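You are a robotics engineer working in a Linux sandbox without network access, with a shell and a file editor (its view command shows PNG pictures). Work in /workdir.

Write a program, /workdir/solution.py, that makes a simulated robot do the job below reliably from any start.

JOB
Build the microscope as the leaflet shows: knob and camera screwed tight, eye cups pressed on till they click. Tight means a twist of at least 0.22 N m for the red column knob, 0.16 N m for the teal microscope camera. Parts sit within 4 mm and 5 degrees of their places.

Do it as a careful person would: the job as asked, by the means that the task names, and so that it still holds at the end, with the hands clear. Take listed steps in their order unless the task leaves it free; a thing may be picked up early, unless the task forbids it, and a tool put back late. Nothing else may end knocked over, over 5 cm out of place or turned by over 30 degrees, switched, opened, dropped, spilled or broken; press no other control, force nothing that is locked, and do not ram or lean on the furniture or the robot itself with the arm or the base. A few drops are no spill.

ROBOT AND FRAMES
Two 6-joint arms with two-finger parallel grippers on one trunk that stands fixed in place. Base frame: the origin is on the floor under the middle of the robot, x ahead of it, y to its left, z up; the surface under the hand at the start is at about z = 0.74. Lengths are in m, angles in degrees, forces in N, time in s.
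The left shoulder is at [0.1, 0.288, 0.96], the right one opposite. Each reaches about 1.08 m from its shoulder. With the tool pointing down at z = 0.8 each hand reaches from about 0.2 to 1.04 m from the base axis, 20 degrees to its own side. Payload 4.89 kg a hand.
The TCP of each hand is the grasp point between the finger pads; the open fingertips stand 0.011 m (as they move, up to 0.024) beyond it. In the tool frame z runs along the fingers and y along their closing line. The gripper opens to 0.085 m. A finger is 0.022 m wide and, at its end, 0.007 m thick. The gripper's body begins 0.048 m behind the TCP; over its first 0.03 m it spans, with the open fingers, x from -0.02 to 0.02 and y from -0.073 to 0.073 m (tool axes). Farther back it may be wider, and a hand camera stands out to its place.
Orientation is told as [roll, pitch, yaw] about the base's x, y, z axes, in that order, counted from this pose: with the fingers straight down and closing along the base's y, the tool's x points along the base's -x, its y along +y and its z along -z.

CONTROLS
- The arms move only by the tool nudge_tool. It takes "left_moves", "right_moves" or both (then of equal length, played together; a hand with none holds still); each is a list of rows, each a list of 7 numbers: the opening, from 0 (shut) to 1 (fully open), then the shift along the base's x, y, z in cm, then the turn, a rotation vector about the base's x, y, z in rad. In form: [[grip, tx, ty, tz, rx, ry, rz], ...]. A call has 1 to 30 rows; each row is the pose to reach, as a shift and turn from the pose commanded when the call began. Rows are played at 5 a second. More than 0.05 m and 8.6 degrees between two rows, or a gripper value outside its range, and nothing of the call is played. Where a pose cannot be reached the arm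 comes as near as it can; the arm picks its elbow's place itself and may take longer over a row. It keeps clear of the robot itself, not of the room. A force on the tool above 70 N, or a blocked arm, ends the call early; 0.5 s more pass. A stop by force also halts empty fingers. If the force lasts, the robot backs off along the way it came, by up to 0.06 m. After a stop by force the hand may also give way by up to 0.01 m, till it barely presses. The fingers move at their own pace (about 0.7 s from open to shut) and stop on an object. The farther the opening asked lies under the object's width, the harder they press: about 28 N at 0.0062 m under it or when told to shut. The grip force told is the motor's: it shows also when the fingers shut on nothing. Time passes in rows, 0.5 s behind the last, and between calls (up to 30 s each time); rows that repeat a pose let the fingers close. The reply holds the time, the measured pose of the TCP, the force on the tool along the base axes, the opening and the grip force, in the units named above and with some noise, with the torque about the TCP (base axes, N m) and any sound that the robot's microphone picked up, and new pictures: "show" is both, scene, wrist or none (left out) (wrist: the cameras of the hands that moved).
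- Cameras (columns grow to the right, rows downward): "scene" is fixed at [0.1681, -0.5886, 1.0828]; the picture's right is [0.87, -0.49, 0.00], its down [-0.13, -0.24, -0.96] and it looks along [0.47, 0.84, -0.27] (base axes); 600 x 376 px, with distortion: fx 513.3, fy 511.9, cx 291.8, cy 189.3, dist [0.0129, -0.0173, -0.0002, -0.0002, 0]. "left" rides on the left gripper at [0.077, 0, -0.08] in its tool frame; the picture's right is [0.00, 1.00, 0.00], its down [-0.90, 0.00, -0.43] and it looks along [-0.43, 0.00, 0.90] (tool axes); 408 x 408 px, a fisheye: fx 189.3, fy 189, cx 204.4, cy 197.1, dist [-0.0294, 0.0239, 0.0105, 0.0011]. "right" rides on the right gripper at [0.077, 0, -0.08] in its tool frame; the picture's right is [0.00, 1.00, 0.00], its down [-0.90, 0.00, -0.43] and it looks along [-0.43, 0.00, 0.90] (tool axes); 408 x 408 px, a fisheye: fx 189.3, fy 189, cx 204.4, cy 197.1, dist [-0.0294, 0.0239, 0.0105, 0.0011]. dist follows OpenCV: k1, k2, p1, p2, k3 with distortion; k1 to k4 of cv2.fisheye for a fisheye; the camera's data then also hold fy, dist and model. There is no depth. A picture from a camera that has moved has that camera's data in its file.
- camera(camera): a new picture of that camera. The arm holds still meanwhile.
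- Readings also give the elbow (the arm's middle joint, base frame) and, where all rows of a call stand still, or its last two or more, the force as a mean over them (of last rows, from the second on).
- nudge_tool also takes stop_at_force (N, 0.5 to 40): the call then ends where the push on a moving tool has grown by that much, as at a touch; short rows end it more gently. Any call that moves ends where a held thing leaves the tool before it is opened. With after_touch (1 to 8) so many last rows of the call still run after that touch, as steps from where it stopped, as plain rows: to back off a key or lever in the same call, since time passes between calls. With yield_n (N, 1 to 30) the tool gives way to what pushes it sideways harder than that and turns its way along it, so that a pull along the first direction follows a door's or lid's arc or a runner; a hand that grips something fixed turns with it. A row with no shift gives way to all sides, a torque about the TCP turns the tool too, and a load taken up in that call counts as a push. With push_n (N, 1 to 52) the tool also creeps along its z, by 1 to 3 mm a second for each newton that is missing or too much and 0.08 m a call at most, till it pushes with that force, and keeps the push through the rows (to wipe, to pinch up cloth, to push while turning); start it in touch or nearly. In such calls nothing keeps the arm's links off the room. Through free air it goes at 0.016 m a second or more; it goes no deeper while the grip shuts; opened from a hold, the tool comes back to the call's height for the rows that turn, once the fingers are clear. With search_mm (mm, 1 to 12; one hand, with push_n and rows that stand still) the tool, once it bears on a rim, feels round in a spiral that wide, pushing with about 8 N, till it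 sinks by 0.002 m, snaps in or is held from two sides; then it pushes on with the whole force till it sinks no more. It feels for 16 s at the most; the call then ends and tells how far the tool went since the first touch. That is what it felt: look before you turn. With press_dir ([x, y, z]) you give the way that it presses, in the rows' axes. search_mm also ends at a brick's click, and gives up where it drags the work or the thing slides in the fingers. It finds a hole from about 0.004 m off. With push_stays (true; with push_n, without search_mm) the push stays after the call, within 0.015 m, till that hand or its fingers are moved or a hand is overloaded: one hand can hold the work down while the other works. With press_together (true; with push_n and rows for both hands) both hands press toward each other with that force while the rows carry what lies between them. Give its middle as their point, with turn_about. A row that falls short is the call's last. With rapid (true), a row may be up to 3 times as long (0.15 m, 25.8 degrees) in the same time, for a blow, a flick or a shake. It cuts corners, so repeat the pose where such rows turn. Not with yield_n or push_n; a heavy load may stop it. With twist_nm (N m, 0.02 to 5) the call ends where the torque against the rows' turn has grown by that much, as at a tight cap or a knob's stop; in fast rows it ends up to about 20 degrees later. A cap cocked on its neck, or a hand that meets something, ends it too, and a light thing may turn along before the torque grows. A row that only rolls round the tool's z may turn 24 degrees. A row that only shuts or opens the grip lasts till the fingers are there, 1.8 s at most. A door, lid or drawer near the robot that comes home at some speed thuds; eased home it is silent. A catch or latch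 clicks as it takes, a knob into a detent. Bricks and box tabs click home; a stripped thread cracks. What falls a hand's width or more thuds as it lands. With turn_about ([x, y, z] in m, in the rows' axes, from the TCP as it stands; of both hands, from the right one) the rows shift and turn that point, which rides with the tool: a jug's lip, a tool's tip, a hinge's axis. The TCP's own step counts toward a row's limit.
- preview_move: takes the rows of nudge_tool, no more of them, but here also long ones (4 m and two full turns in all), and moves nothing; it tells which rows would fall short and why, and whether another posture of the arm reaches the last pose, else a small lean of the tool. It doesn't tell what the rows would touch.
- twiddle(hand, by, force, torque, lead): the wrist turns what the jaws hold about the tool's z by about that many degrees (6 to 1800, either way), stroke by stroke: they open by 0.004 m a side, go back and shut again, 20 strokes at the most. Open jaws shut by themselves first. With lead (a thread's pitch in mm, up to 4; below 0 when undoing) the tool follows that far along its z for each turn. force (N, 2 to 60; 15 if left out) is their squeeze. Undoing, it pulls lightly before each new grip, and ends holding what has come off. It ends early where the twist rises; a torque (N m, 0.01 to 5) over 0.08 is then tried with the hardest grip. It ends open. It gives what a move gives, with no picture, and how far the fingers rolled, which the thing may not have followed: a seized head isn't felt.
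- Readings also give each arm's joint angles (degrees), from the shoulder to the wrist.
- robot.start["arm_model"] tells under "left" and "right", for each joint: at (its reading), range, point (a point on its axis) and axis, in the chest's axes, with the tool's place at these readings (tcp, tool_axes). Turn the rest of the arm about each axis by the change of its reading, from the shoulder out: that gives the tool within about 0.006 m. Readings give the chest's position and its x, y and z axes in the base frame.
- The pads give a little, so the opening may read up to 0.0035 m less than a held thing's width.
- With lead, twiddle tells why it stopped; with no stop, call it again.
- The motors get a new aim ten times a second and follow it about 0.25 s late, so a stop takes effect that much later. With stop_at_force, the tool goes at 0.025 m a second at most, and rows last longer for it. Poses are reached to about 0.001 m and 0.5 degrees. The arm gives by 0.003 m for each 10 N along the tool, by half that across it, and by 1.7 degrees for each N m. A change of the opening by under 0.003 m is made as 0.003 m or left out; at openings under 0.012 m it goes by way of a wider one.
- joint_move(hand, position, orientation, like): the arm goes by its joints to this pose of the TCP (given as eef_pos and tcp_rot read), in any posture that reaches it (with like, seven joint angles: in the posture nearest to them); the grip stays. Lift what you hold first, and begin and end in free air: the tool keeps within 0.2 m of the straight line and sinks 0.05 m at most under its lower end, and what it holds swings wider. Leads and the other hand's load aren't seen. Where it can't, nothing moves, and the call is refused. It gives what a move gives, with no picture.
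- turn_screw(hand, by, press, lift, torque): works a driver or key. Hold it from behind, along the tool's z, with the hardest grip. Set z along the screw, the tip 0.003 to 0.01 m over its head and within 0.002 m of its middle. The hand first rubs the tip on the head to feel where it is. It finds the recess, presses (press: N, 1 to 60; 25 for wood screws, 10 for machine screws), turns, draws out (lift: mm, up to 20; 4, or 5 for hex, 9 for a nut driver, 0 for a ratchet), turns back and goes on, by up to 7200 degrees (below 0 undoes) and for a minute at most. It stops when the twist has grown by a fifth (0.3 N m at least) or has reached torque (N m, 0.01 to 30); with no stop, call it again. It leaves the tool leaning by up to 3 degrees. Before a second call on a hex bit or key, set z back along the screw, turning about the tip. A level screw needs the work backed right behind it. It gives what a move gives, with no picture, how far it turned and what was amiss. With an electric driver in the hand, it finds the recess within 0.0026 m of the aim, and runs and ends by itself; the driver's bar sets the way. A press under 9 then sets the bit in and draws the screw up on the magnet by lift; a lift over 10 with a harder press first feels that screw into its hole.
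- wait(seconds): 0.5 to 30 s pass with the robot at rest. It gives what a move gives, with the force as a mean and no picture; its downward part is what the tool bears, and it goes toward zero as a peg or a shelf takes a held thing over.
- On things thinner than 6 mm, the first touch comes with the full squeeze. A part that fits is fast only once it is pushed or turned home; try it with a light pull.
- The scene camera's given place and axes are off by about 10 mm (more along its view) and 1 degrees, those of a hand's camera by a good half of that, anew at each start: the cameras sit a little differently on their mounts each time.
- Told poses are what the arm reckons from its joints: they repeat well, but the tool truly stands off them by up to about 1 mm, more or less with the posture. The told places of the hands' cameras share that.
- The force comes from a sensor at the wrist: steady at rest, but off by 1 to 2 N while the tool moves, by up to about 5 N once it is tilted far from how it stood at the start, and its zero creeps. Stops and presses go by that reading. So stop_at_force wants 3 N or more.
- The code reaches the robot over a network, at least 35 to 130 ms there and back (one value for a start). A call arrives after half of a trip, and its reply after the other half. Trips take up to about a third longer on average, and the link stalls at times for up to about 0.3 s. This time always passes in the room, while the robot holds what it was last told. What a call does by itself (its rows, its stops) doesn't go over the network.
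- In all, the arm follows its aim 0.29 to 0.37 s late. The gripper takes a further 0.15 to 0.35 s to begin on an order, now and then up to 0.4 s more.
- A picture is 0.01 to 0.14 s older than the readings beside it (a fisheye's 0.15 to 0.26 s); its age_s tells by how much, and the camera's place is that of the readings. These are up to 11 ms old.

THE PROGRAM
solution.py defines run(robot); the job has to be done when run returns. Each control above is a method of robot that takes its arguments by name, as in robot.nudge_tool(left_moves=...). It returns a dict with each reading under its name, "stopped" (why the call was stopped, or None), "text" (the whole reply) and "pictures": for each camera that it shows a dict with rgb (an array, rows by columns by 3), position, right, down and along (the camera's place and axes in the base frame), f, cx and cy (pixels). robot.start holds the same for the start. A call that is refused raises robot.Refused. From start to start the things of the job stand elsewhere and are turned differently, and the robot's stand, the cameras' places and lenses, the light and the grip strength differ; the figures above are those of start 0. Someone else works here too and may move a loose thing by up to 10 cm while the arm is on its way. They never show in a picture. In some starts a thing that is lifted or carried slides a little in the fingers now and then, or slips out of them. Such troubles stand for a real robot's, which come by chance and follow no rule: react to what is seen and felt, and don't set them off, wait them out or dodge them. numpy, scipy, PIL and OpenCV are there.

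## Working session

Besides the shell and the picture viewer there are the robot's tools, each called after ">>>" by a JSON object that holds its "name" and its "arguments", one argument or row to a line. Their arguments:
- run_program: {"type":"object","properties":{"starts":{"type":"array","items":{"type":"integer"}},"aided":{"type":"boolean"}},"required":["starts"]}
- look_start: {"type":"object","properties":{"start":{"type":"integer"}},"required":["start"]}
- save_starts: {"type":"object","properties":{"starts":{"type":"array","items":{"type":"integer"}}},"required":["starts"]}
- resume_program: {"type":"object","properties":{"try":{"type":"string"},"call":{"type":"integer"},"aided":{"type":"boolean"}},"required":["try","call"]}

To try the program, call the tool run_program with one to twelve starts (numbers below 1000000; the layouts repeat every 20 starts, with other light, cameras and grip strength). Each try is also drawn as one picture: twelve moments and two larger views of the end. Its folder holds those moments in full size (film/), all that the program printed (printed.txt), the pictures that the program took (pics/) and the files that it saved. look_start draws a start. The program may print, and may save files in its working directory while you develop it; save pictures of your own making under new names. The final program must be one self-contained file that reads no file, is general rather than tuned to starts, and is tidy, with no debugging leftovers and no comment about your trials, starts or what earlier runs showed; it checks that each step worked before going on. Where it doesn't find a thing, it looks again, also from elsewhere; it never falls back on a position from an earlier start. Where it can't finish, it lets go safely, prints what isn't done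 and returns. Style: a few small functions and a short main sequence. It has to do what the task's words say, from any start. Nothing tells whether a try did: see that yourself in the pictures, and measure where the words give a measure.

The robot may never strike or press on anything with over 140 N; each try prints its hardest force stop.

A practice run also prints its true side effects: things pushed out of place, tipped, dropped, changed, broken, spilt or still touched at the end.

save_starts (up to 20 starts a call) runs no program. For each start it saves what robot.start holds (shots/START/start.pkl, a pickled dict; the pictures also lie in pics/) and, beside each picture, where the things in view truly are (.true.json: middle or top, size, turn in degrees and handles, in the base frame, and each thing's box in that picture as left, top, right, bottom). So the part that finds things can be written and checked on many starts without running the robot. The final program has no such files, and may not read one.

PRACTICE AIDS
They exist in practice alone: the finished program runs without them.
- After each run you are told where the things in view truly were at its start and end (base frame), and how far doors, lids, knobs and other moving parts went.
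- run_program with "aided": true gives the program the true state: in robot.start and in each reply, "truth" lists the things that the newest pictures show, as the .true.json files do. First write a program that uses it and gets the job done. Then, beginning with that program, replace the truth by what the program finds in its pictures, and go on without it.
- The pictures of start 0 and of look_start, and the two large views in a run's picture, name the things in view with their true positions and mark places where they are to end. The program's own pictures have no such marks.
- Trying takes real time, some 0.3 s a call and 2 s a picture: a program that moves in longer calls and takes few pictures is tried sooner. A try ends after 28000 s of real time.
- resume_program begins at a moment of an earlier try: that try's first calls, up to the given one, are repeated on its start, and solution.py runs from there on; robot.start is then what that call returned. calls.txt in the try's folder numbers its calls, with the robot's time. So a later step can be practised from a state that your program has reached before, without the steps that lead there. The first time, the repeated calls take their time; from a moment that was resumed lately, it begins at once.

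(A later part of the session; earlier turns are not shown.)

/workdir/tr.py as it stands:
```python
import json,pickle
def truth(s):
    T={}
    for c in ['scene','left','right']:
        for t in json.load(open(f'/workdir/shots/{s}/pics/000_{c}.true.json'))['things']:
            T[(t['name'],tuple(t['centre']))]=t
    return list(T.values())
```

```bash
cd /workdir && cat src/m4_world.py src/m5_plan.py
```

```text
# ---------------------------------------------------------------- the room, and ways through it

def box(low, high):
    low, high = np.array(low, float), np.array(high, float)
    return [Prism(rect(*(high - low)[:2], 0, *(high + low)[:2] / 2), low[2], high[2], "")]


class World:
    """The arms, the room and the things that have been found."""

    def __init__(self, robot):
        self.robot, self.arms = robot, [Arm(robot, "left"), Arm(robot, "right")]
        self.views = [View(arm, robot.start["pictures"][arm.name]) for arm in self.arms]
        self.things, self.built = [], []
        self.place_room(30)

    def place_room(self, doubt):
        """The bench stands in a corner; the side wall in front of it carries a cabinet."""
        self.bench = find_bench(self.views)
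        walls = (box((-1500, -doubt, -900), (900, 300, 1500)) + box((700 - doubt, -1800, -900), (900, 0, 1500))
                 + box((-900, -175 - doubt, 290), (-335, 0, 630)))
        self.room = [Thing("bench", self.bench, box((0, -1500, -60), (700, 0, 0))), Thing("walls", self.bench, walls),
                     Thing("stand", SAME, box((-60, -530, 700), (165, 530, 800)))]

    def other(self, arm):
        return self.arms[arm is self.arms[0]]

    def named(self, name):
        return [thing for thing in self.things if thing.name == name]

    def gap(self, balls, ignore=()):
        """The least distance between some balls and the things round them, up to 30."""
        least = 30.0
        for thing in self.room + self.things:
            near = balls[norm(balls[:, :3] - thing.pose[:3, 3], axis=1) < thing.radius + balls[:, 3] + least]
            if len(near) and thing not in ignore:
                least = min(least, (distance(thing.shape, apply(inv(thing.pose), near[:, :3])) - near[:, 3]).min())
        return least

    def clearance(self, arm, poses):
        """How close the arm and its load come to anything at these poses."""
        bodies = [arm.body(pose, max(arm.width, arm.opening)) for pose in poses]
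        if arm.load:
            bodies += [at_height(apply(pose @ arm.hold, arm.load.points[::2]), 1) for pose in poses]
        return self.gap(np.vstack(bodies), [arm.load])

    def crowding(self, arm, poses):
        """The least distance from the other arm at these poses."""
        theirs = self.other(arm).body(self.other(arm).pose, 85)
        mine = np.vstack([arm.body(pose, 85) for pose in poses])
        theirs, mine = theirs[theirs[:, 3] > 10], mine[mine[:, 3] > 10]
        return (norm(mine[:, None, :3] - theirs[:, :3], axis=2) - mine[:, None, 3] - theirs[:, 3]).min()

    def route(self, arm, goal):
        """Poses that lead clear of everything to the goal, or None."""
        ends = arm.posture(arm.pose), arm.posture(goal)
        margin = self.clearance(arm, [arm.pose, goal]) - 1
        best = min(4, margin), None
        lifts = [[]] + [[raised(arm, end, z, reach) for end in ends]
                        for reach in (800, 550, 380) for z in (900, 970, 1040, 1110, 1180)]
        for vias in lifts if arm.reaches(ends[1]) else ():
            poses = arm.sweep([ends[0], *vias, ends[1]])
            gap = self.clearance(arm, poses)
            if gap > best[0] and self.crowding(arm, poses[::-2]) > 40:
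                best = gap + 1, poses
                if gap > min(15, margin):
                    break
        return best[1]

    def go(self, arm, goal):
        poses = self.route(arm, goal)
        if not poses:
            self.park(self.other(arm))
            poses = self.route(arm, goal)
        if not poses:
            raise Trouble(f"the {arm.name} arm has no free way")
        stopped = arm.play(poses + [goal] * 2)
        if stopped or norm(difference(arm.pose, goal)) > 8:
            raise Trouble(f"the {arm.name} arm did not get there ({stopped})")

    def park(self, arm):
        """Fold an arm up, as far to its own side as the room allows."""
        for azimuth in range(30, -70, -10):
            goal = arm.pose_of([azimuth * arm.side, 270, 440, 0, 0, 0])
            if self.clearance(arm, [goal]) > 29 and (poses := self.route(arm, goal)):
                return norm(difference(arm.pose, goal)) < 10 or arm.play(poses)

    def look(self, arm):
        return View(arm, self.robot.camera(camera=arm.name)["pictures"][arm.name])


def raised(arm, posture, z, reach):
    """The posture with the tool at least that high and the arm stretched no farther than that."""
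    height = min(posture[2] + max(0, z - arm.pose_of(posture)[2, 3]), 620)
    return np.r_[posture[0], min(posture[1], reach, np.sqrt(795 ** 2 - height ** 2)), height, posture[3:]]


# ---------------------------------------------------------------- looking round

LEANS = [(0, -22, 0), (65, 8, -12), (140, 0, 15), (35, 20, 0), (-50, -8, 18), (-120, 10, -15)]
CLOSE_LEANS = [(0, -10, 0), (90, 0, 10), (160, 0, 0), (-90, 0, -10)]
SEARCH_ORDER = ["base", "heat pad", "focus arm", "ring light", "zoom body", "head", "board holder", "knob", "camera",
                "jaw", "jaw", "long spacer", "eyepiece", "eyepiece", "short spacer", "adapter", "eye cup", "eye cup"]


def glance(world, arm, spot, lean):
    """A picture from about that spot, with the hand leant by (roll, pitch, swing); None if there is no way."""
    azimuth = arm.posture(shift(*spot) @ DOWN)[0]
    attitude = turn("z", azimuth) @ turn("y", lean[1]) @ turn("x", lean[2]) @ turn("z", lean[0]) @ DOWN
    middle = apply(world.bench, np.array([100, -520, 0]))
    pulls = [(middle - spot) * [1, 1, 0], (arm.shoulder - spot) * [1, 1, 0]]
    shifts = [a * pulls[0] + b * pulls[1] for a in np.linspace(0, 1, 11) for b in np.linspace(0, 0.4, 11)]
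    for goal in (shift(*(spot + pull)) @ attitude for pull in sorted(shifts, key=norm)):
        if arm.reaches(arm.posture(goal)) and world.clearance(arm, [goal]) > 20:
            world.go(arm, goal)
            return world.look(arm)
    return None


def survey(world):
    """Look the bench over with both hands, calibrate their cameras and find all the things."""
    spots = apply(world.bench, np.c_[[130, 340] * 6, np.linspace(-150, -850, 12), [260] * 12])
    unknown = Thing("unknown", world.bench, box((0, -1500, 0), (700, 0, 205)) + box((470, -1500, 0), (700, 0, 320)))
    world.room.append(unknown)
    for arm, share in zip(world.arms[::-1], (spots[6:], spots[5::-1])):
        world.park(world.other(arm))
        world.views += filter(None, (glance(world, arm, spot, lean) for spot, lean in zip(share, LEANS)))
        calibrate(arm, [view for view in world.views if view.arm is arm])
    world.place_room(0)
    chart = Chart(world.views, world.bench @ shift(0, -1040), 640, 1040)
    for name in ("leaflet", "power supply"):
        thing = Thing(name, SAME)
        _, thing.pose = next(chart.guesses(thing, front_probes(thing), []))
        world.things.append(thing)
    for name in SEARCH_ORDER:
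        thing = Thing(name, SAME)
        match = chart.find(thing, world.things)
        log("found", name, match, thing.pose)  #D
        world.things.append(thing)
    world.built = world.named("base")
    world.builder = min(world.arms, key=lambda arm: norm(arm.shoulder - world.built[0].pose[:3, 3]))
    centre = apply(world.built[0].pose, np.array([0, -20, 250]))
    world.views += filter(None, (glance(world, world.builder, centre, lean) for lean in CLOSE_LEANS))
    share = adjust(world.builder, world.views, world.things[2:], world.things[2:])
    log("adjust", share, world.builder.mount)  #D
    adjust(world.other(world.builder), world.views, [], world.things[2:])


# ---------------------------------------------------------------- choosing grasps

# Where the pads go (x, y and their lowest z), the turns of the closing line from the part's y, the width, a handicap.
Grip = namedtuple("Grip", "x y low yaws width cost", defaults=(0,))
GRIPS = {
    "heat pad": [Grip(x, 0, 1.5, [0], 50, abs(x) / 20) for x in (0, -20, 20)],
    "board holder": [Grip(0, 0, 2, [0], 50)],
    "jaw": [Grip(0, 0, 14, [90], 16), Grip(0, 0, 14.5, [0], 40, 0.5)],
    "long spacer": [Grip(0, 0, 20, [0], 36)],
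    "short spacer": [Grip(0, 0, 5, [0], 36)],
    "ring light": [Grip(0, y, 1.5, [90, 270], 28.2, abs(y - 18) / 10) for y in (10, 18, 26)]
    + [Grip(0, 63, 8, [90, 270], 40, 3)],
    "focus arm": [Grip(0, 56, 26, [90, 270], 44), Grip(0, 26, 22, [90, 270], 72.6, 1)],
    "knob": [Grip(0, 0, 3, [0], 33.6)],
    "zoom body": [Grip(0, 0, 50, [0], 56), Grip(0, 0, 44, [90], 69.5, 1)],
    "head": [Grip(0, 22, 7, [90, 270], 56), Grip(0, 23.3, 32, range(0, 360, 30), 30, 3)],
    "eyepiece": [Grip(0, 0, 23, [0], 30)],
    "eye cup": [Grip(0, 12.5, 8.5, [0], 8.5)],
    "adapter": [Grip(0, 0, 23, [0], 30.3)],
    "camera": [Grip(0, 0, 23, [0], 37.8)],
}
TILTS = (0, 10, -10, 20, -20, 30, -30, 40, -40, 50, -50)
BACK, AJAR, LIFT = 65, 12, 40
Grasp = namedtuple("Grasp", "cost tool width")
Plan = namedtuple("Plan", "cost arm grasp source target")
NO_PLAN = Plan(np.inf, None, None, None, None)


def cheapest(*options):
    return min(options, key=lambda option: option[0])


def grasps(name, tilts):
    """The tool's poses in a part's frame."""
    for grip, tilt in itertools.product(GRIPS[name], tilts):
        height = grip.low + 11 * abs(np.sin(np.radians(tilt))) + 6 * np.cos(np.radians(tilt))
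        lean = turn("y", tilt) @ DOWN @ shift(z=6 - tip_length(grip.width))
        for yaw in grip.yaws:
            yield Grasp(grip.cost + abs(tilt) / 10, shift(grip.x, grip.y, height) @ turn("z", yaw) @ lean, grip.width)


def strain(arm, pose, grasp, lift):
    """How awkward it is to hold a part at a pose, lift it and draw back from it; infinite if out of reach."""
    tools = pose @ grasp.tool, pose @ shift(z=lift) @ grasp.tool, pose @ grasp.tool @ shift(z=-BACK)
    postures = np.array([arm.posture(tool) for tool in tools])
    if not all(map(arm.reaches, postures)):
        return np.inf
    return max(0, np.hypot(*postures[:, 1:3].T).max() - 780) / 15 + (np.abs(postures[:, 5]).max() / 150) ** 2


def tightness(world, arm, part, pose, grasp, lift):
    """How tight it is for the hand to come, grip and lift there; infinite if it would touch something."""
    ajar = np.vstack([arm.body(pose @ grasp.tool @ shift(z=-z), min(85, grasp.width + AJAR))
                      for z in np.linspace(0, BACK, 4)])
    balls = np.vstack([ajar] + [arm.body(pose @ shift(z=z) @ grasp.tool, grasp.width) for z in np.linspace(0, lift, 4)])
    if (distance(part.shape, apply(inv(pose), ajar[:, :3])) - ajar[:, 3]).min() < 1.5 or world.gap(balls, [part]) < 0.8:
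        return np.inf
    balls[balls[:, 3] < 8, :3] += 8 * pose[:3, 2]
    gap = world.gap(balls, [part])
    return max(0, 10 - gap) ** 2 / 20 if gap > 2.5 else np.inf


def stance(world, arm, part, pose, grasp, lift):
    """The cost and the pose of the turn of a symmetric part that suits the arm best."""
    turned = [pose @ turn("z", yaw) for yaw in range(0, 360, 360 // FOLDS.get(part.name, 1))]
    best = np.inf, None
    for cost, option in sorted(((strain(arm, option, grasp, lift), option) for option in turned), key=lambda o: o[0]):
        if cost < best[0] - 0.1:
            best = cheapest(best, (cost + tightness(world, arm, part, option, grasp, lift), option))
    return best


def plan_move(world, arm, part, source, target, lift=LIFT, tilts=TILTS):
    """The best way for an arm to take a part from one pose to another."""
    best = NO_PLAN
    for grasp in sorted(grasps(part.name, tilts), key=lambda grasp: grasp.cost):
        first, start = stance(world, arm, part, source, grasp, LIFT) if grasp.cost < best.cost else (np.inf, None)
        if grasp.cost + first < best.cost:
            second, end = stance(world, arm, part, target, grasp, lift)
            best = cheapest(best, Plan(grasp.cost + first + second, arm, grasp, start, end))
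    return best


def free_spots(world, part):
    """Poses on the bench with room round them for the part, the roomiest first."""
    spots = []
    for x, y in itertools.product(range(70, 400, 30), range(-780, -100, 30)):
        for yaw in range(0, 360 // FOLDS.get(part.name, 1), 45):
            pose = world.bench @ shift(x, y) @ turn("z", yaw)
            points = apply(pose, part.points[::3])
            gap = world.gap(at_height(points, 0), [part, world.room[0]])
            if gap > 18 and apply(inv(world.bench), points)[:, 0].min() > 25:
                spots.append((norm(pose[:3, 3] - part.pose[:3, 3]) / 100 - gap, pose))
    return [pose for _, pose in sorted(spots, key=lambda spot: spot[0])]


def plan_ferry(world, part, target, lift, tilts):
    """The best way for either arm to bring a part to a spot from where the builder can fit it."""
    best, tries = NO_PLAN, 0
    carriers = [arm for arm in world.arms if any(stance(world, arm, part, part.pose, grasp, LIFT)[0] < np.inf
                                                 for grasp in grasps(part.name, TILTS))]
    for spot in free_spots(world, part) if carriers else ():
        if min(strain(world.builder, spot @ turn("z", yaw), grasp, LIFT) for yaw in (0, 90, 180, 270)
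               for grasp in grasps(part.name, [0])) > 2:
            continue
        carry = cheapest(*(plan_move(world, arm, part, part.pose, spot) for arm in carriers))
        if carry.cost < best.cost:
            onward = plan_move(world, world.builder, part, spot, target, lift, tilts)
            best = cheapest(best, carry._replace(cost=carry.cost + onward.cost))
        tries += best.cost < np.inf
        if tries > 12:
            break
    return best
```

```bash
cd /workdir && cat src/m6_task.py src/dev.py src/d_main.py src/d_exp.py mk.py smoke.py ed.py st.py
```

```text
# ---------------------------------------------------------------- taking and fitting parts

# A part, the part that takes it, its seat in that one's frame, and how deep it goes in.
Step = namedtuple("Step", "part host seat depth")
STEPS = [Step("heat pad", "base", shift(0, -35, 18), 17), Step("board holder", "base", shift(0, -35, 26), 9),
         *pair(lambda s: Step("jaw", "board holder", shift(28 * s), 12)),
         Step("long spacer", "base", shift(0, 75, 48), 140), Step("ring light", "base", shift(0, 12, 88), 100),
         Step("focus arm", "base", shift(0, 15, 116), 72), Step("short spacer", "base", shift(0, 75, 166), 22),
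         Step("knob", "base", shift(0, 75, 188), 12), Step("zoom body", "focus arm", shift(0, -50, -15), 33),
         Step("head", "zoom body", shift(0, -5.3, 74.3), 10),
         *pair(lambda s: Step("eyepiece", "head", tube_mouth(s) @ shift(z=-20), 20)),
         *[Step("eye cup", "eyepiece", shift(z=41.5), 7)] * 2,
         Step("adapter", "head", shift(0, 23.3, 31.5), 20), Step("camera", "adapter", shift(z=37.3), 6)]
HOVER = 16
TORQUES = {"knob": 0.3, "camera": 0.22}


def line(start, end, step):
    """Poses from one pose to another, no more than a step apart, with a rest at the end."""
    gap, origin = difference(start, end), start[:3, 3]
    count = int(max(norm(gap[:3]) / step, norm(gap[3:]) / 5)) + 1
    return [shift(*origin) @ motion(gap * min(1, k / count)) @ shift(*-origin) @ start for k in range(1, count + 2)]


def slide(arm, goal, step=20, **options):
    return arm.play(line(arm.pose, goal, step), **options)


def grip(arm, opening):
    arm.opening = min(85, opening)
    arm.play([arm.pose] * 2)


def take(world, part, plan):
    arm, grasp = plan.arm, plan.grasp
    part.pose, arm.opening = plan.source, min(85, grasp.width + AJAR)
    world.go(arm, part.pose @ grasp.tool @ shift(z=-BACK))
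    view = world.look(arm)
    share = locate(part, [view], world.things)
    log("before grasp", share, difference(plan.source, part.pose)); snap(world, view, "pre")  #D
    if share < 0.3:
        raise Trouble(f"the {part.name} is not where it was")
    slide(arm, part.pose @ grasp.tool @ shift(z=-BACK + 5))
    if slide(arm, part.pose @ grasp.tool, stop_at_force=6):
        raise Trouble(f"the hand met something on its way to the {part.name}")
    log("reached", difference(arm.pose, part.pose @ grasp.tool))  #D
    grip(arm, 0)
    log("gripped", arm.width, arm.read("grip_force"), feel(arm), difference(arm.pose, part.pose @ grasp.tool))  #D
    arm.load, arm.hold = part, inv(arm.pose) @ part.pose
    slide(arm, part.pose @ shift(z=LIFT) @ inv(arm.hold))
    see_hold(world, arm, world.look(arm))


def see_hold(world, arm, view):
    part = arm.load
    part.pose = arm.pose @ arm.hold
    share = locate(part, [view], [], (3, 1, 3, 0.3, 4, 0.3), about=arm.pose)  #D
    log("hold free", share, difference(SAME, inv(arm.pose) @ part.pose @ inv(arm.hold)), arm.width, feel(arm))  #D
    part.pose = arm.pose @ arm.hold  #D
    share = locate(part, [view], [], (2, 1, 0, 0, 0, 0), (3, 2, 1.5), about=arm.pose)
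    log("hold flat", share, difference(SAME, inv(arm.pose) @ part.pose @ inv(arm.hold))); snap(world, view, "hold")  #D
    return inv(arm.pose) @ part.pose


def height(arm, seat):
    return (inv(seat) @ arm.pose @ arm.hold)[2, 3]


def lower(arm, seat, z, step, force):
    """Move the load along its seat's axis to a height, or till it bears; tell the height that it got to."""
    goal = shift(*(z - height(arm, seat)) * seat[:3, 2]) @ arm.pose
    stopped = slide(arm, goal, step, stop_at_force=force)
    log("lower", z, "at", difference(SAME, inv(seat) @ arm.pose @ arm.hold), feel(arm), heard(arm))  #D
    return height(arm, seat)


def aim(world, arm, host, seat, depth):
    """Bring the load over its seat, by what the camera shows of both; tell the seat's pose."""
    world.go(arm, host.pose @ seat @ shift(z=depth + HOVER) @ inv(arm.hold))
    view, before = world.look(arm), host.pose
    arm.hold = see_hold(world, arm, view)
    share = locate(world.built[0], [view], world.things, (2, 2, 0, 0, 0, 1), (3, 2, 1.5), riders=world.built)
    log("stack", share, difference(SAME, inv(before) @ host.pose))  #D
    if host is not world.built[0]:
        share = locate(host, [view], world.things, (0.5, 0.5, 0, 0, 0, 0.5), (2, 1.5))
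        log("host", share, difference(SAME, inv(before) @ host.pose))  #D
    snap(world, view, "hover")  #D
    for z in depth + HOVER - 2, depth + 2:
        slide(arm, host.pose @ seat @ shift(z=z) @ inv(arm.hold), 6)
    return host.pose @ seat


def insert(arm, seat, depth):
    for _ in range(3):
        if depth > 24:
            lower(arm, seat, depth - 4, 1, 8)
        if lower(arm, seat, -3, 1 if depth < 24 else 3, 8) < 1.5:
            return
        arm.play([arm.pose] * 3, push_n=8, search_mm=3, press_dir=(-seat[:3, 2]).tolist())
        depth = height(arm, seat)
        log("search", difference(SAME, inv(seat) @ arm.pose @ arm.hold), feel(arm), heard(arm))  #D
    raise Trouble(f"the {arm.load.name} did not go in")


def roll(arm, degrees, step, **options):
    """Turn the hand about its own axis, clockwise as seen from behind it."""
    count = int(abs(degrees) / step) + 1
    return arm.send([np.r_[0, 0, 0, arm.pose[:3, 2] * angle] for angle in np.linspace(0, degrees, count + 1)[1:]], **options)


def regrip(arm, seat):
    """Open the hand, turn it back by whole quarter turns and grip again at the same height."""
    spot = arm.pose[:3, 3]
    grip(arm, 64)
    roll(arm, -90 * ((165 - arm.posture(arm.pose)[5]) // 90), 22)
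    arm.opening = 0
    arm.play([shift(*spot - arm.pose[:3, 3]) @ arm.pose] * 2)
    log("regrip", arm.posture(arm.pose)[5], arm.width, feel(arm))  #D


def screw(arm, seat, torque):
    lower(arm, seat, -1, 1, 4)
    for stroke in range(12 if torque > 0.25 else 6):
        stopped = roll(arm, min(arm.posture(arm.pose)[5] + 160, 330), 12, push_n=3, twist_nm=0.15)
        log("stroke", difference(SAME, inv(seat) @ arm.pose @ arm.hold), arm.posture(arm.pose)[5], feel(arm), heard(arm))  #D
        if stopped:
            for twist in (0.15, 0.2, 0.25, 0.3, 0.3):
                regrip(arm, seat)
                roll(arm, 40, 2, twist_nm=twist)
                log("tight", twist, height(arm, seat), arm.posture(arm.pose)[5], feel(arm), arm.width, heard(arm))  #D
            return
        regrip(arm, seat)
    for push in (10, 20, 30, 40, 40):
        roll(arm, 45, 3, push_n=push, twist_nm=0.2)
        log("pushed", push, height(arm, seat), arm.posture(arm.pose)[5], feel(arm), arm.width, heard(arm))  #D


def press(world, arm, cup):
    grip(arm, 26)
    start = arm.pose
    rest = cup @ shift(z=12.8) @ inv(cup)
    spin = shift(*cup[:3, 3])
    spin[:3, :3] = start[:3, :3]
    goal = shift(*cup[:3, 2] * 12.8) @ spin @ shift(z=-tip_length(26))
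    slide(arm, goal @ shift(z=-12))
    for force in (5, 10, 15, 22, 30):
        stopped = slide(arm, goal @ shift(z=12), 1, stop_at_force=force)
        log("press", force, (inv(cup) @ arm.pose)[:3, 3] - [0, 0, tip_length(26) + 12.8], feel(arm), heard(arm))  #D
    slide(arm, start)
    snap(world, world.look(arm), "pressed")  #D


def release(world, arm, width):
    part, arm.load = arm.load, None
    part.pose = arm.pose @ arm.hold
    grip(arm, width + AJAR)
    slide(arm, arm.pose @ shift(z=-BACK))
    view, before = world.look(arm), part.pose
    share = locate(part, [view], world.things, (1, 1, 0.3, 0.5, 0.5, 1), (3, 2, 1.5))
    log("released", share, difference(SAME, inv(before) @ part.pose)); snap(world, view, "post")  #D


def mount(world, step):
    """Do one step of the leaflet."""
    hosts = [thing for thing in world.built if thing.name == step.host]
    host = hosts[sum(thing.name == step.part for thing in world.built) % len(hosts)]
    part = next(thing for thing in world.named(step.part) if thing not in world.built)
    tilts = (0,) if part.name in (*TORQUES, "eye cup") else TILTS
    plan = plan_move(world, world.builder, part, part.pose, host.pose @ step.seat, step.depth + HOVER, tilts)
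    if not plan.arm:
        raise Trouble(f"the {part.name} is out of reach")
    log("plan", plan.cost, difference(DOWN, plan.grasp.tool), plan.grasp.width)  #D
    arm = plan.arm
    take(world, part, plan)
    seat = aim(world, arm, host, inv(host.pose) @ plan.target, step.depth)
    checkpoint(world, "aimed")  #D
    finish(world, step, host, seat, plan.grasp.width)


def finish(world, step, host, seat, width):
    arm = world.builder
    part = arm.load
    if part.name in TORQUES:
        screw(arm, seat, TORQUES[part.name])
        width = 52
    elif part.name == "eye cup":
        lower(arm, seat, -1, 1, 6)
    else:
        insert(arm, seat, step.depth)
    release(world, arm, width)
    if part.name == "eye cup":
        press(world, arm, seat)
    if part.name == "board holder" or part.name == "zoom body":
        part.pose = min((part.pose @ turn("z", yaw) for yaw in (0, 180)), key=lambda p: norm(difference(p, host.pose)[3:]))
    world.built.append(part)


import pickle, time, traceback, base64, os
_LOG = open("log.txt", "w")
_SNAPS = []
class Counting:
    def __init__(self, robot, n=0):
        self._r, self.n, self.start, self.Refused, self.last = robot, n, robot.start, robot.Refused, robot.start
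    def __getattr__(self, k):
        f = getattr(self._r, k)
        def call(**a):
            self.n += 1
            r = f(**a)
            if "time" in r: self.last = r
            if r.get("sound") or r.get("sounds"): log("SOUND", r.get("sound"), r.get("sounds"))
            return r
        return call
_R = None
def fmt(a):
    if isinstance(a, np.ndarray):
        if a.shape == (4, 4): a = difference(SAME, a)
        return "[" + " ".join(f"{v:.2f}" for v in a.ravel()) + "]"
    return f"{a:.2f}" if isinstance(a, (float, np.floating)) else str(a)
def log(*a):
    print(f"{_R.n:4d} {_R.last.get('time', 0):6.1f}", *map(fmt, a), file=_LOG, flush=True)
def feel(arm):
    return np.r_[arm.read("ft_force"), arm.read("torque")]
def heard(arm):
    L = [l for l in arm.reply["text"].splitlines() if not l.startswith(("left_", "right_", "chest", "time", "left joints", "right joints"))]
    return " | ".join(l[:110] for l in L).replace("the force on the tool changed by as much as was asked; the commanded pose now ","F")
def state(world):
    T = world.things
    return dict(bench=world.bench, room=[(t.name, t.pose, [tuple(p) for p in t.shape]) for t in world.room],
                things=[(t.name, t.pose) for t in T], built=[T.index(t) for t in world.built],
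                builder=world.arms.index(world.builder),
                arms=[(a.mount, a.opening, T.index(a.load) if a.load else None, a.hold) for a in world.arms])
def restore(robot, s):
    w = World.__new__(World)
    w.robot, w.arms, w.views, w.bench = robot, [Arm(robot, "left"), Arm(robot, "right")], [], s["bench"]
    w.room = [Thing(n, p, [Prism(*q) for q in sh]) for n, p, sh in s["room"]]
    w.things = [Thing(n, p) for n, p in s["things"]]
    w.built, w.builder = [w.things[i] for i in s["built"]], w.arms[s["builder"]]
    for a, t in zip(w.arms, s["arms"]):
        a.mount, a.opening, load, a.hold = t[0], *t[-3:]
        a.load = None if load is None else w.things[load]
    return w
def snap(world, view, tag):
    _SNAPS.append(dict(tag=tag, n=_R.n, picture=view.lens, hand=view.arm.name, tool=view.tool, width=view.width,
                       state=state(world), truth=_R.last.get("truth")))
def checkpoint(world, tag):
    pickle.dump(state(world), open(f"state_{_R.n}.pkl", "wb"))
    log("CHECKPOINT", tag)
def dev_run(robot, body, resume=None):
    global _R
    _R = Counting(robot, resume[0] if resume else 0)
    world = restore(_R, pickle.loads(base64.b64decode(resume[1]))) if resume else None
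    try:
        body(_R, world)
    except Exception:
        log(traceback.format_exc())
        print(traceback.format_exc()[-500:])
    pickle.dump(_SNAPS, open("snaps.pkl", "wb"))
    print("calls", _R.n, "cpu", round(time.process_time()))
PREVIEW = 0
def body(robot, world):
    if world is None:
        world = World(robot)
        survey(world)
        pickle.dump([dict(v.lens, hand=v.arm.name, tool=v.tool, width=v.width) for v in world.views], open("views.pkl", "wb"))
    arm = world.builder
    for reach in (150, 120, 90, 60) * PREVIEW:
        for h, pitch in ((200, -30), (300, -30), (100, -40), (100, 0)):
            d = [difference(arm.pose, p) for p in (arm.pose @ shift(z=-150), arm.pose_of([8, reach, h + 100, pitch, 0, 0]), arm.pose_of([8, reach, h, pitch, 0, 0]))]
            r = robot._r.preview_move(left_moves=[[0, *(s[:3] / 10), *np.radians(s[3:])] for s in d])
            log("preview", reach, h, pitch, r["text"][:200])
    if arm.load:
        step = STEPS[len(world.built) - 1]
        hosts = [thing for thing in world.built if thing.name == step.host]
        host = hosts[sum(thing.name == step.part for thing in world.built) % len(hosts)]
        seat = min((host.pose @ step.seat @ turn("z", a) for a in range(0, 360, 360 // FOLDS.get(step.part, 1))), key=lambda p: norm(difference(p, arm.pose @ arm.hold)[3:]))
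        finish(world, step, host, seat, arm.width)
    for step in STEPS[len(world.built) - 1:LAST]:
        checkpoint(world, "==== " + step.part)
        mount(world, step)
    checkpoint(world, "end")
def run(robot):
    dev_run(robot, body, RESUME)
def body(robot, world):
    if world is None:
        world = World(robot)
        survey(world)
        pickle.dump([dict(v.lens, hand=v.arm.name, tool=v.tool, width=v.width) for v in world.views], open("views.pkl", "wb"))
    arm = world.builder
    near = lambda name: min(world.named(name), key=lambda t: norm(t.pose[:3, 3] - [600, 150, 740]))
    for step in (STEPS[13], STEPS[15], STEPS[16], STEPS[8]):
        if step.host in ("eyepiece", "head"):
            world.built.insert(0, near(step.host))
            world.go(arm, shift(*world.built[0].pose[:3, 3] + [0, 0, 130]) @ DOWN)
            locate(world.built[0], [world.look(arm)], world.things)
        world.built = [t for t in world.things if t.name == step.host and (t in world.built or t.name == "base")]
        checkpoint(world, "==== " + step.part)
        try:
            mount(world, step)
        except Trouble as t:
            log("TROUBLE", t)
            if arm.load: raise
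    checkpoint(world, "end")
def run(robot):
    dev_run(robot, body, RESUME)
"""python mk.py [last] [rundir call] [main=file]"""
import sys,base64,re
M="m1_geo m1b_parts m2_view m2b_fit m2c_find m3_arm m4_world m5_plan m6_task".split()
import os
M+=[m for m in ("m7_main",) if os.path.exists(f'/workdir/src/{m}.py')]
src=''.join(open(f'/workdir/src/{m}.py').read() for m in M)
a=[x for x in sys.argv[1:] if '=' not in x];kw=dict(x.split('=') for x in sys.argv[1:] if '=' in x)
clean=''.join(l for l in src.splitlines(True) if not l.rstrip().endswith('#D'))
open('/workdir/sol.py','w').write(clean)
if a and a[0]=='final':
    open('/workdir/solution.py','w').write(clean);sys.exit()
last=int(a[0]) if a else 17
res='None'
if len(a)>2: res=repr((int(a[2]),base64.b64encode(open(f'/workdir/runs/{a[1]}/state_{a[2]}.pkl','rb').read())))
open('/workdir/solution.py','w').write(src+open('/workdir/src/dev.py').read()+f'LAST={last}\nRESUME={res}\n'+open(f"/workdir/src/{kw.get('main','d_main')}.py").read())
"""offline smoke test of solution.py with a kinematic robot and no vision"""
import sys,os,pickle,numpy as np,importlib.util
sys.path.insert(0,'/workdir');os.makedirs('/tmp/smoke',exist_ok=True);os.chdir('/tmp/smoke')
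import fake
spec=importlib.util.spec_from_file_location('S','/workdir/solution.py');S=importlib.util.module_from_spec(spec);spec.loader.exec_module(S)
os.chdir('/workdir');import load;os.chdir('/tmp/smoke')
n=int(sys.argv[1]);T=load.true(n)
class F(fake.Fake):
    def twiddle(s,**k):return dict(s.st,text='')
    def wait(s,**k):return dict(s.st,text='')
    def nudge_tool(s,**k):
        r=super().nudge_tool(**k)
        for h in('left','right'):
            if k.get(h+'_moves'):s.st[h+'_gripper_width']=max(k[h+'_moves'][-1][0]*.085,0)
        return dict(s.st,text='',time=s.t)
S.locate=lambda *a,**k:.8
S.calibrate=lambda *a,**k:0
S.adjust=lambda *a,**k:.8
used=[];fb=S.find_bench;C=[]
def find_bench(v):
    if not C:C.append(fb(v))
    return C[0]
S.find_bench=find_bench
def find(self,thing,others):
    for i,(k,P) in enumerate(T):
        if k==thing.name and i not in used:used.append(i);thing.pose=P;return .8
    thing.pose=self.frame@S.shift(30,520+70*used.count(-1));used.append(-1);return .8
def guesses(self,thing,*a):yield .5,self.frame@S.shift(0,1040)@(S.shift(550,-430) if thing.name=='leaflet' else S.shift(398,-956))@S.turn('z',-90)
S.Chart.find=find;S.Chart.guesses=guesses
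S.run(F(n))
def sub(f,old,new,count=1):
    p=f'/workdir/src/{f}.py';s=open(p).read();assert old in s,(f,old);open(p,'w').write(s.replace(old,new) if count==0 else s.replace(old,new,count))
def between(f,a,b,new):
    p=f'/workdir/src/{f}.py';s=open(p).read();i=s.index(a);j=s.index(b,i+1) if b else len(s);open(p,'w').write(s[:i]+new+s[j:])
"""helpers: world from a snap or a state file"""
import pickle,numpy as np,sys
import sol as S
from sol import *
from scipy.spatial.transform import Rotation as Rot
np.set_printoptions(precision=2,suppress=True,linewidth=170)
class R: start={}
def setpose(a,T,width=85):
    h=a.name;a.reply=dict(a.reply);a.reply.update({h+'_eef_pos':T[:3,3]/1000,h+'_tcp_rot':Rot.from_matrix((T@DOWN)[:3,:3]).as_euler('xyz',degrees=True),h+'_gripper_width':width/1000})
def restore(s):
    w=World.__new__(World);w.robot,w.arms,w.views,w.bench=R,[Arm(R,'left'),Arm(R,'right')],[],s['bench']
    w.room=[Thing(n,p,[Prism(*q) for q in sh]) for n,p,sh in s['room']]
    w.things=[Thing(n,p) for n,p in s['things']];w.built,w.builder=[w.things[i] for i in s['built']],w.arms[s['builder']]
    for a,t in zip(w.arms,s['arms']):
        a.mount,a.opening,load,a.hold=t[0],*t[-3:];a.load=None if load is None else w.things[load]
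        setpose(a,a.pose_of([30*a.side,270,440,0,0,0]))
    return w
def snaps(run):return pickle.load(open(f'/workdir/runs/{run}/snaps.pkl','rb'))
def at(s):
    w=restore(s['state']);a=w.arms[s['hand']=='right'];setpose(a,s['tool'],s['width']);return w,a,View(a,s['picture'])
def crop(v,P,size=110,out=420,things=(),others=()):
    """perspective view at point P, with edges of things"""
    T=v.pose;z=P-T[:3,3];d=norm(z);z=z/d;x=np.cross(T[:3,1],z);x/=norm(x);y=np.cross(z,x)
    u=(np.arange(out)-out/2+.5)*size/out;G=P+u[None,:,None]*x+u[:,None,None]*y
    im=sample(v.rgb,v.project(G),cv2.INTER_CUBIC);im=(255*(im/255.)**.7).astype(np.uint8)
    for t in things:
        pts,_=edges(t.shape,apply(inv(t.pose),T[:3,3]),1.5);W=apply(t.pose,pts);seen=np.ones(len(W),bool)
        for o in {t,*others}:seen&=~hidden(o,T[:3,3],W,-.4)
        Q=W[seen]-T[:3,3];Q=np.c_[Q@x,Q@y]/(Q@z)[:,None]*d*out/size+out/2-.5
        for q in Q:cv2.circle(im,(int(round(q[0])),int(round(q[1]))),0,(255,255,0),1)
    return im
def sheet(ims,cols,path='/workdir/v/a.png'):
    ims=list(ims)+[0*ims[0]]*(-len(ims)%cols)
    cv2.imwrite(path,np.vstack([np.hstack(ims[i:i+cols]) for i in range(0,len(ims),cols)])[:,:,::-1])
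```

```bash
cd /workdir && cat fake.py load.py t_plan.py; ls runs runs/012 start0 start0/pics v | head -120
```

```text
import pickle,numpy as np,sys
from scipy.spatial.transform import Rotation as Rot
class Fake:
    class Refused(Exception):pass
    def __init__(s,n): s.start=pickle.load(open(f'/workdir/shots/{n}/start.pkl','rb'));s.st=dict(s.start);s.st['stopped']=None;s.t=0
    def nudge_tool(s,**k):
        for h in('left','right'):
            rows=k.get(h+'_moves')
            if rows is None:continue
            rows=np.array(rows);assert len(rows)<=30
            d=np.diff(np.vstack([np.zeros(6),rows[:,1:]]),axis=0);assert np.linalg.norm(d[:,:3],axis=1).max()<5
            R=Rot.from_rotvec(np.vstack([np.zeros(3),rows[:,4:]]));assert np.degrees((R[1:]*R[:-1].inv()).magnitude()).max()<(24 if np.abs(rows[:,1:4]).max()==0 else 8.6)
            s.st[h+'_eef_pos']=np.array(s.st[h+'_eef_pos'])+rows[-1,1:4]/100
            s.st[h+'_tcp_rot']=(R[-1]*Rot.from_euler('xyz',s.st[h+'_tcp_rot'],degrees=True)).as_euler('xyz',degrees=True);s.t+=len(rows)/5+.5
        return dict(s.st)
    def camera(s,camera): return s.start
import pickle,numpy as np,sol as s
from scipy.spatial.transform import Rotation as Rot
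from tr import truth
NAME={'microscope base':'base','white heat pad':'heat pad','blue board holder':'board holder','beige jaw':'jaw','red column knob':'knob','binocular head':'head','camera adapter':'adapter','rubber eye cup':'eye cup','teal microscope camera':'camera'}
def true(n):
    o=[]
    for t in truth(n%20):
        k=NAME.get(t['name'],t['name'])
        if k in s.SHAPES and not any(k==a and np.linalg.norm(T[:2,3]-1000*np.array(t['centre'][:2]))<9 for a,T in o): o.append((k,s.shift(1000*t['centre'][0],1000*t['centre'][1],740)@s.turn('z',t['yaw'])))
    return o
class R: start=None
def load(n,run='007'):
    d=pickle.load(open(f'/workdir/runs/{run}_start{n}/shots.pkl','rb'));arms={h:s.Arm(R,h) for h in('left','right')};V=[]
    for c in d['shots']:
        a=arms[c['hand']];T=c['tool'];h=c['hand']
        a.reply={h+'_eef_pos':T[:3,3]/1000,h+'_tcp_rot':Rot.from_matrix((T@s.DOWN)[:3,:3]).as_euler('xyz',degrees=True),h+'_gripper_width':c['width']/1000}
        V.append(s.View(a,c))
    return list(arms.values()),V,d['bench']
NS=[100,102,106,107,108,110,111,112,113,119]
from load import *
from sol import *
import fake,time,sys
def targets(B):
    arm=B@shift(0,15,116);zoom=arm@shift(0,-50,-15);head=zoom@shift(0,-5.3,74.3);E=[head@tube_mouth(k)@shift(z=-20) for k in(1,-1)];ad=head@shift(0,23.3,31.5)
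    return [('heat pad',B@shift(0,-35,18),17),('board holder',B@shift(0,-35,26),9),('jaw',B@shift(28,-35,26),12),('jaw',B@shift(-28,-35,26),12),('long spacer',B@shift(0,75,48),152),('ring light',B@shift(0,12,88),112),('focus arm',arm,84),('short spacer',B@shift(0,75,166),34),('knob',B@shift(0,75,188),12),('zoom body',zoom,33),('head',head,10),('eyepiece',E[0],20),('eyepiece',E[1],20),('eye cup',E[0]@shift(z=39.5),9),('eye cup',E[1]@shift(z=39.5),9),('adapter',ad,20),('camera',ad@shift(z=37.3),6)]
LEAF={10:(543,-460,-92),11:(516,-400,-89),12:(549,-502,-88),13:(540,-406,-91),19:(528,-358,-81),0:(534,-478,-88),2:(555,-508,-91),6:(555,-424,-91),7:(546,-448,-91),8:(540,-421,-93)}
def mk(n):
    w=World(fake.Fake(n))
    if n+100 in NS:
        arms,V,B=load(n+100);M=pickle.load(open('mounts2.pkl','rb'))
        for a in arms:a.mount,a.offset=M[n+100,a.name]
        w.views=V
    w.place_room(0);x,y,a=LEAF.get(n,(550,-430,-90))
    w.things=[Thing(k,P) for k,P in true(n)]+[Thing('leaflet',w.bench@shift(x,y)@turn('z',a)),Thing('power supply',w.bench@shift(398,-956)@turn('z',-90))]
    B=w.named('base')[0].pose;w.builder=min(w.arms,key=lambda a:norm(a.shoulder-B[:3,3]));return w,B
def tilt(g):return int(round(np.degrees(np.arctan2(g.tool[2,0],-g.tool[2,2]))))
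if __name__=='__main__':
  for n in map(int,sys.argv[1:]):
    w,B=mk(n);done=[];out=[];t=time.time()
    for k,T,d in targets(B):
        c=[p for p in w.named(k) if p not in done]
        if not c:continue
        p=c[0];tl=(0,) if k in('knob','camera') else TILTS
        pl=plan_move(w,w.builder,p,p.pose,T,d+12,tl);o=k[:5]
        if pl.arm:o+=f' {pl.cost:.1f}/{tilt(pl.grasp)}/{pl.grasp.width:.0f}'
        if pl.cost>6:
            f=plan_ferry(w,p,T,d+12,tl);o+=f' F{f.arm.name[0]}{f.cost:.1f}/{tilt(f.grasp)}' if f.arm else ' ####'
        out.append(o);p.pose=T;done.append(p)
    print(n,w.builder.name,' | '.join(out),round(time.time()-t),flush=True)
runs:
002_start12
004_start118
005_start118
006_start118
007_start100
007_start102
007_start106
007_start107
007_start108
007_start110
007_start111
007_start112
007_start113
007_start119
008_start107
008_start112
008_start113
009_start100
009_start101
009_start103
009_start111
010_start100
010_start101
010_start111
011_start111
012_start101
012_start111

start0:
pics

start0/pics:
000_left.json
000_left.png
000_right.json
000_right.png
000_scene.json
000_scene.png

v:
a.png
all0.png
all1.png
all2.png
leaf0.png
leaf1.png
leaf2.png
mask.png
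s0_left.png
s0_right.png
s0_scene.png
s10_left.png
s10_right.png
s10_scene.png
s11_left.png
s11_right.png
s11_scene.png
s12_left.png
s12_right.png
s12_scene.png
s13_left.png
s13_right.png
s13_scene.png
s14_left.png
s14_right.png
s14_scene.png
s15_left.png
s15_right.png
s15_scene.png
s16_left.png
s16_right.png
s16_scene.png
s17_left.png
s17_right.png
s17_scene.png
s18_left.png
s18_right.png
s18_scene.png
s19_left.png
s19_right.png
s19_scene.png
s1_left.png
s1_right.png
s1_scene.png
s2_left.png
s2_right.png
s2_scene.png
s3_left.png
s3_right.png
s3_scene.png
s4_left.png
s4_right.png
s4_scene.png
s5_left.png
s5_right.png
s5_scene.png
s6_left.png
s6_right.png
s6_scene.png
s7_left.png
s7_right.png
s7_scene.png
s8_left.png
s8_right.png
s8_scene.png
s9_left.png
s9_right.png
s9_scene.png
shots.pkl
t.png
t1.pngls: cannot access 'runs/012': No such file or directory
```

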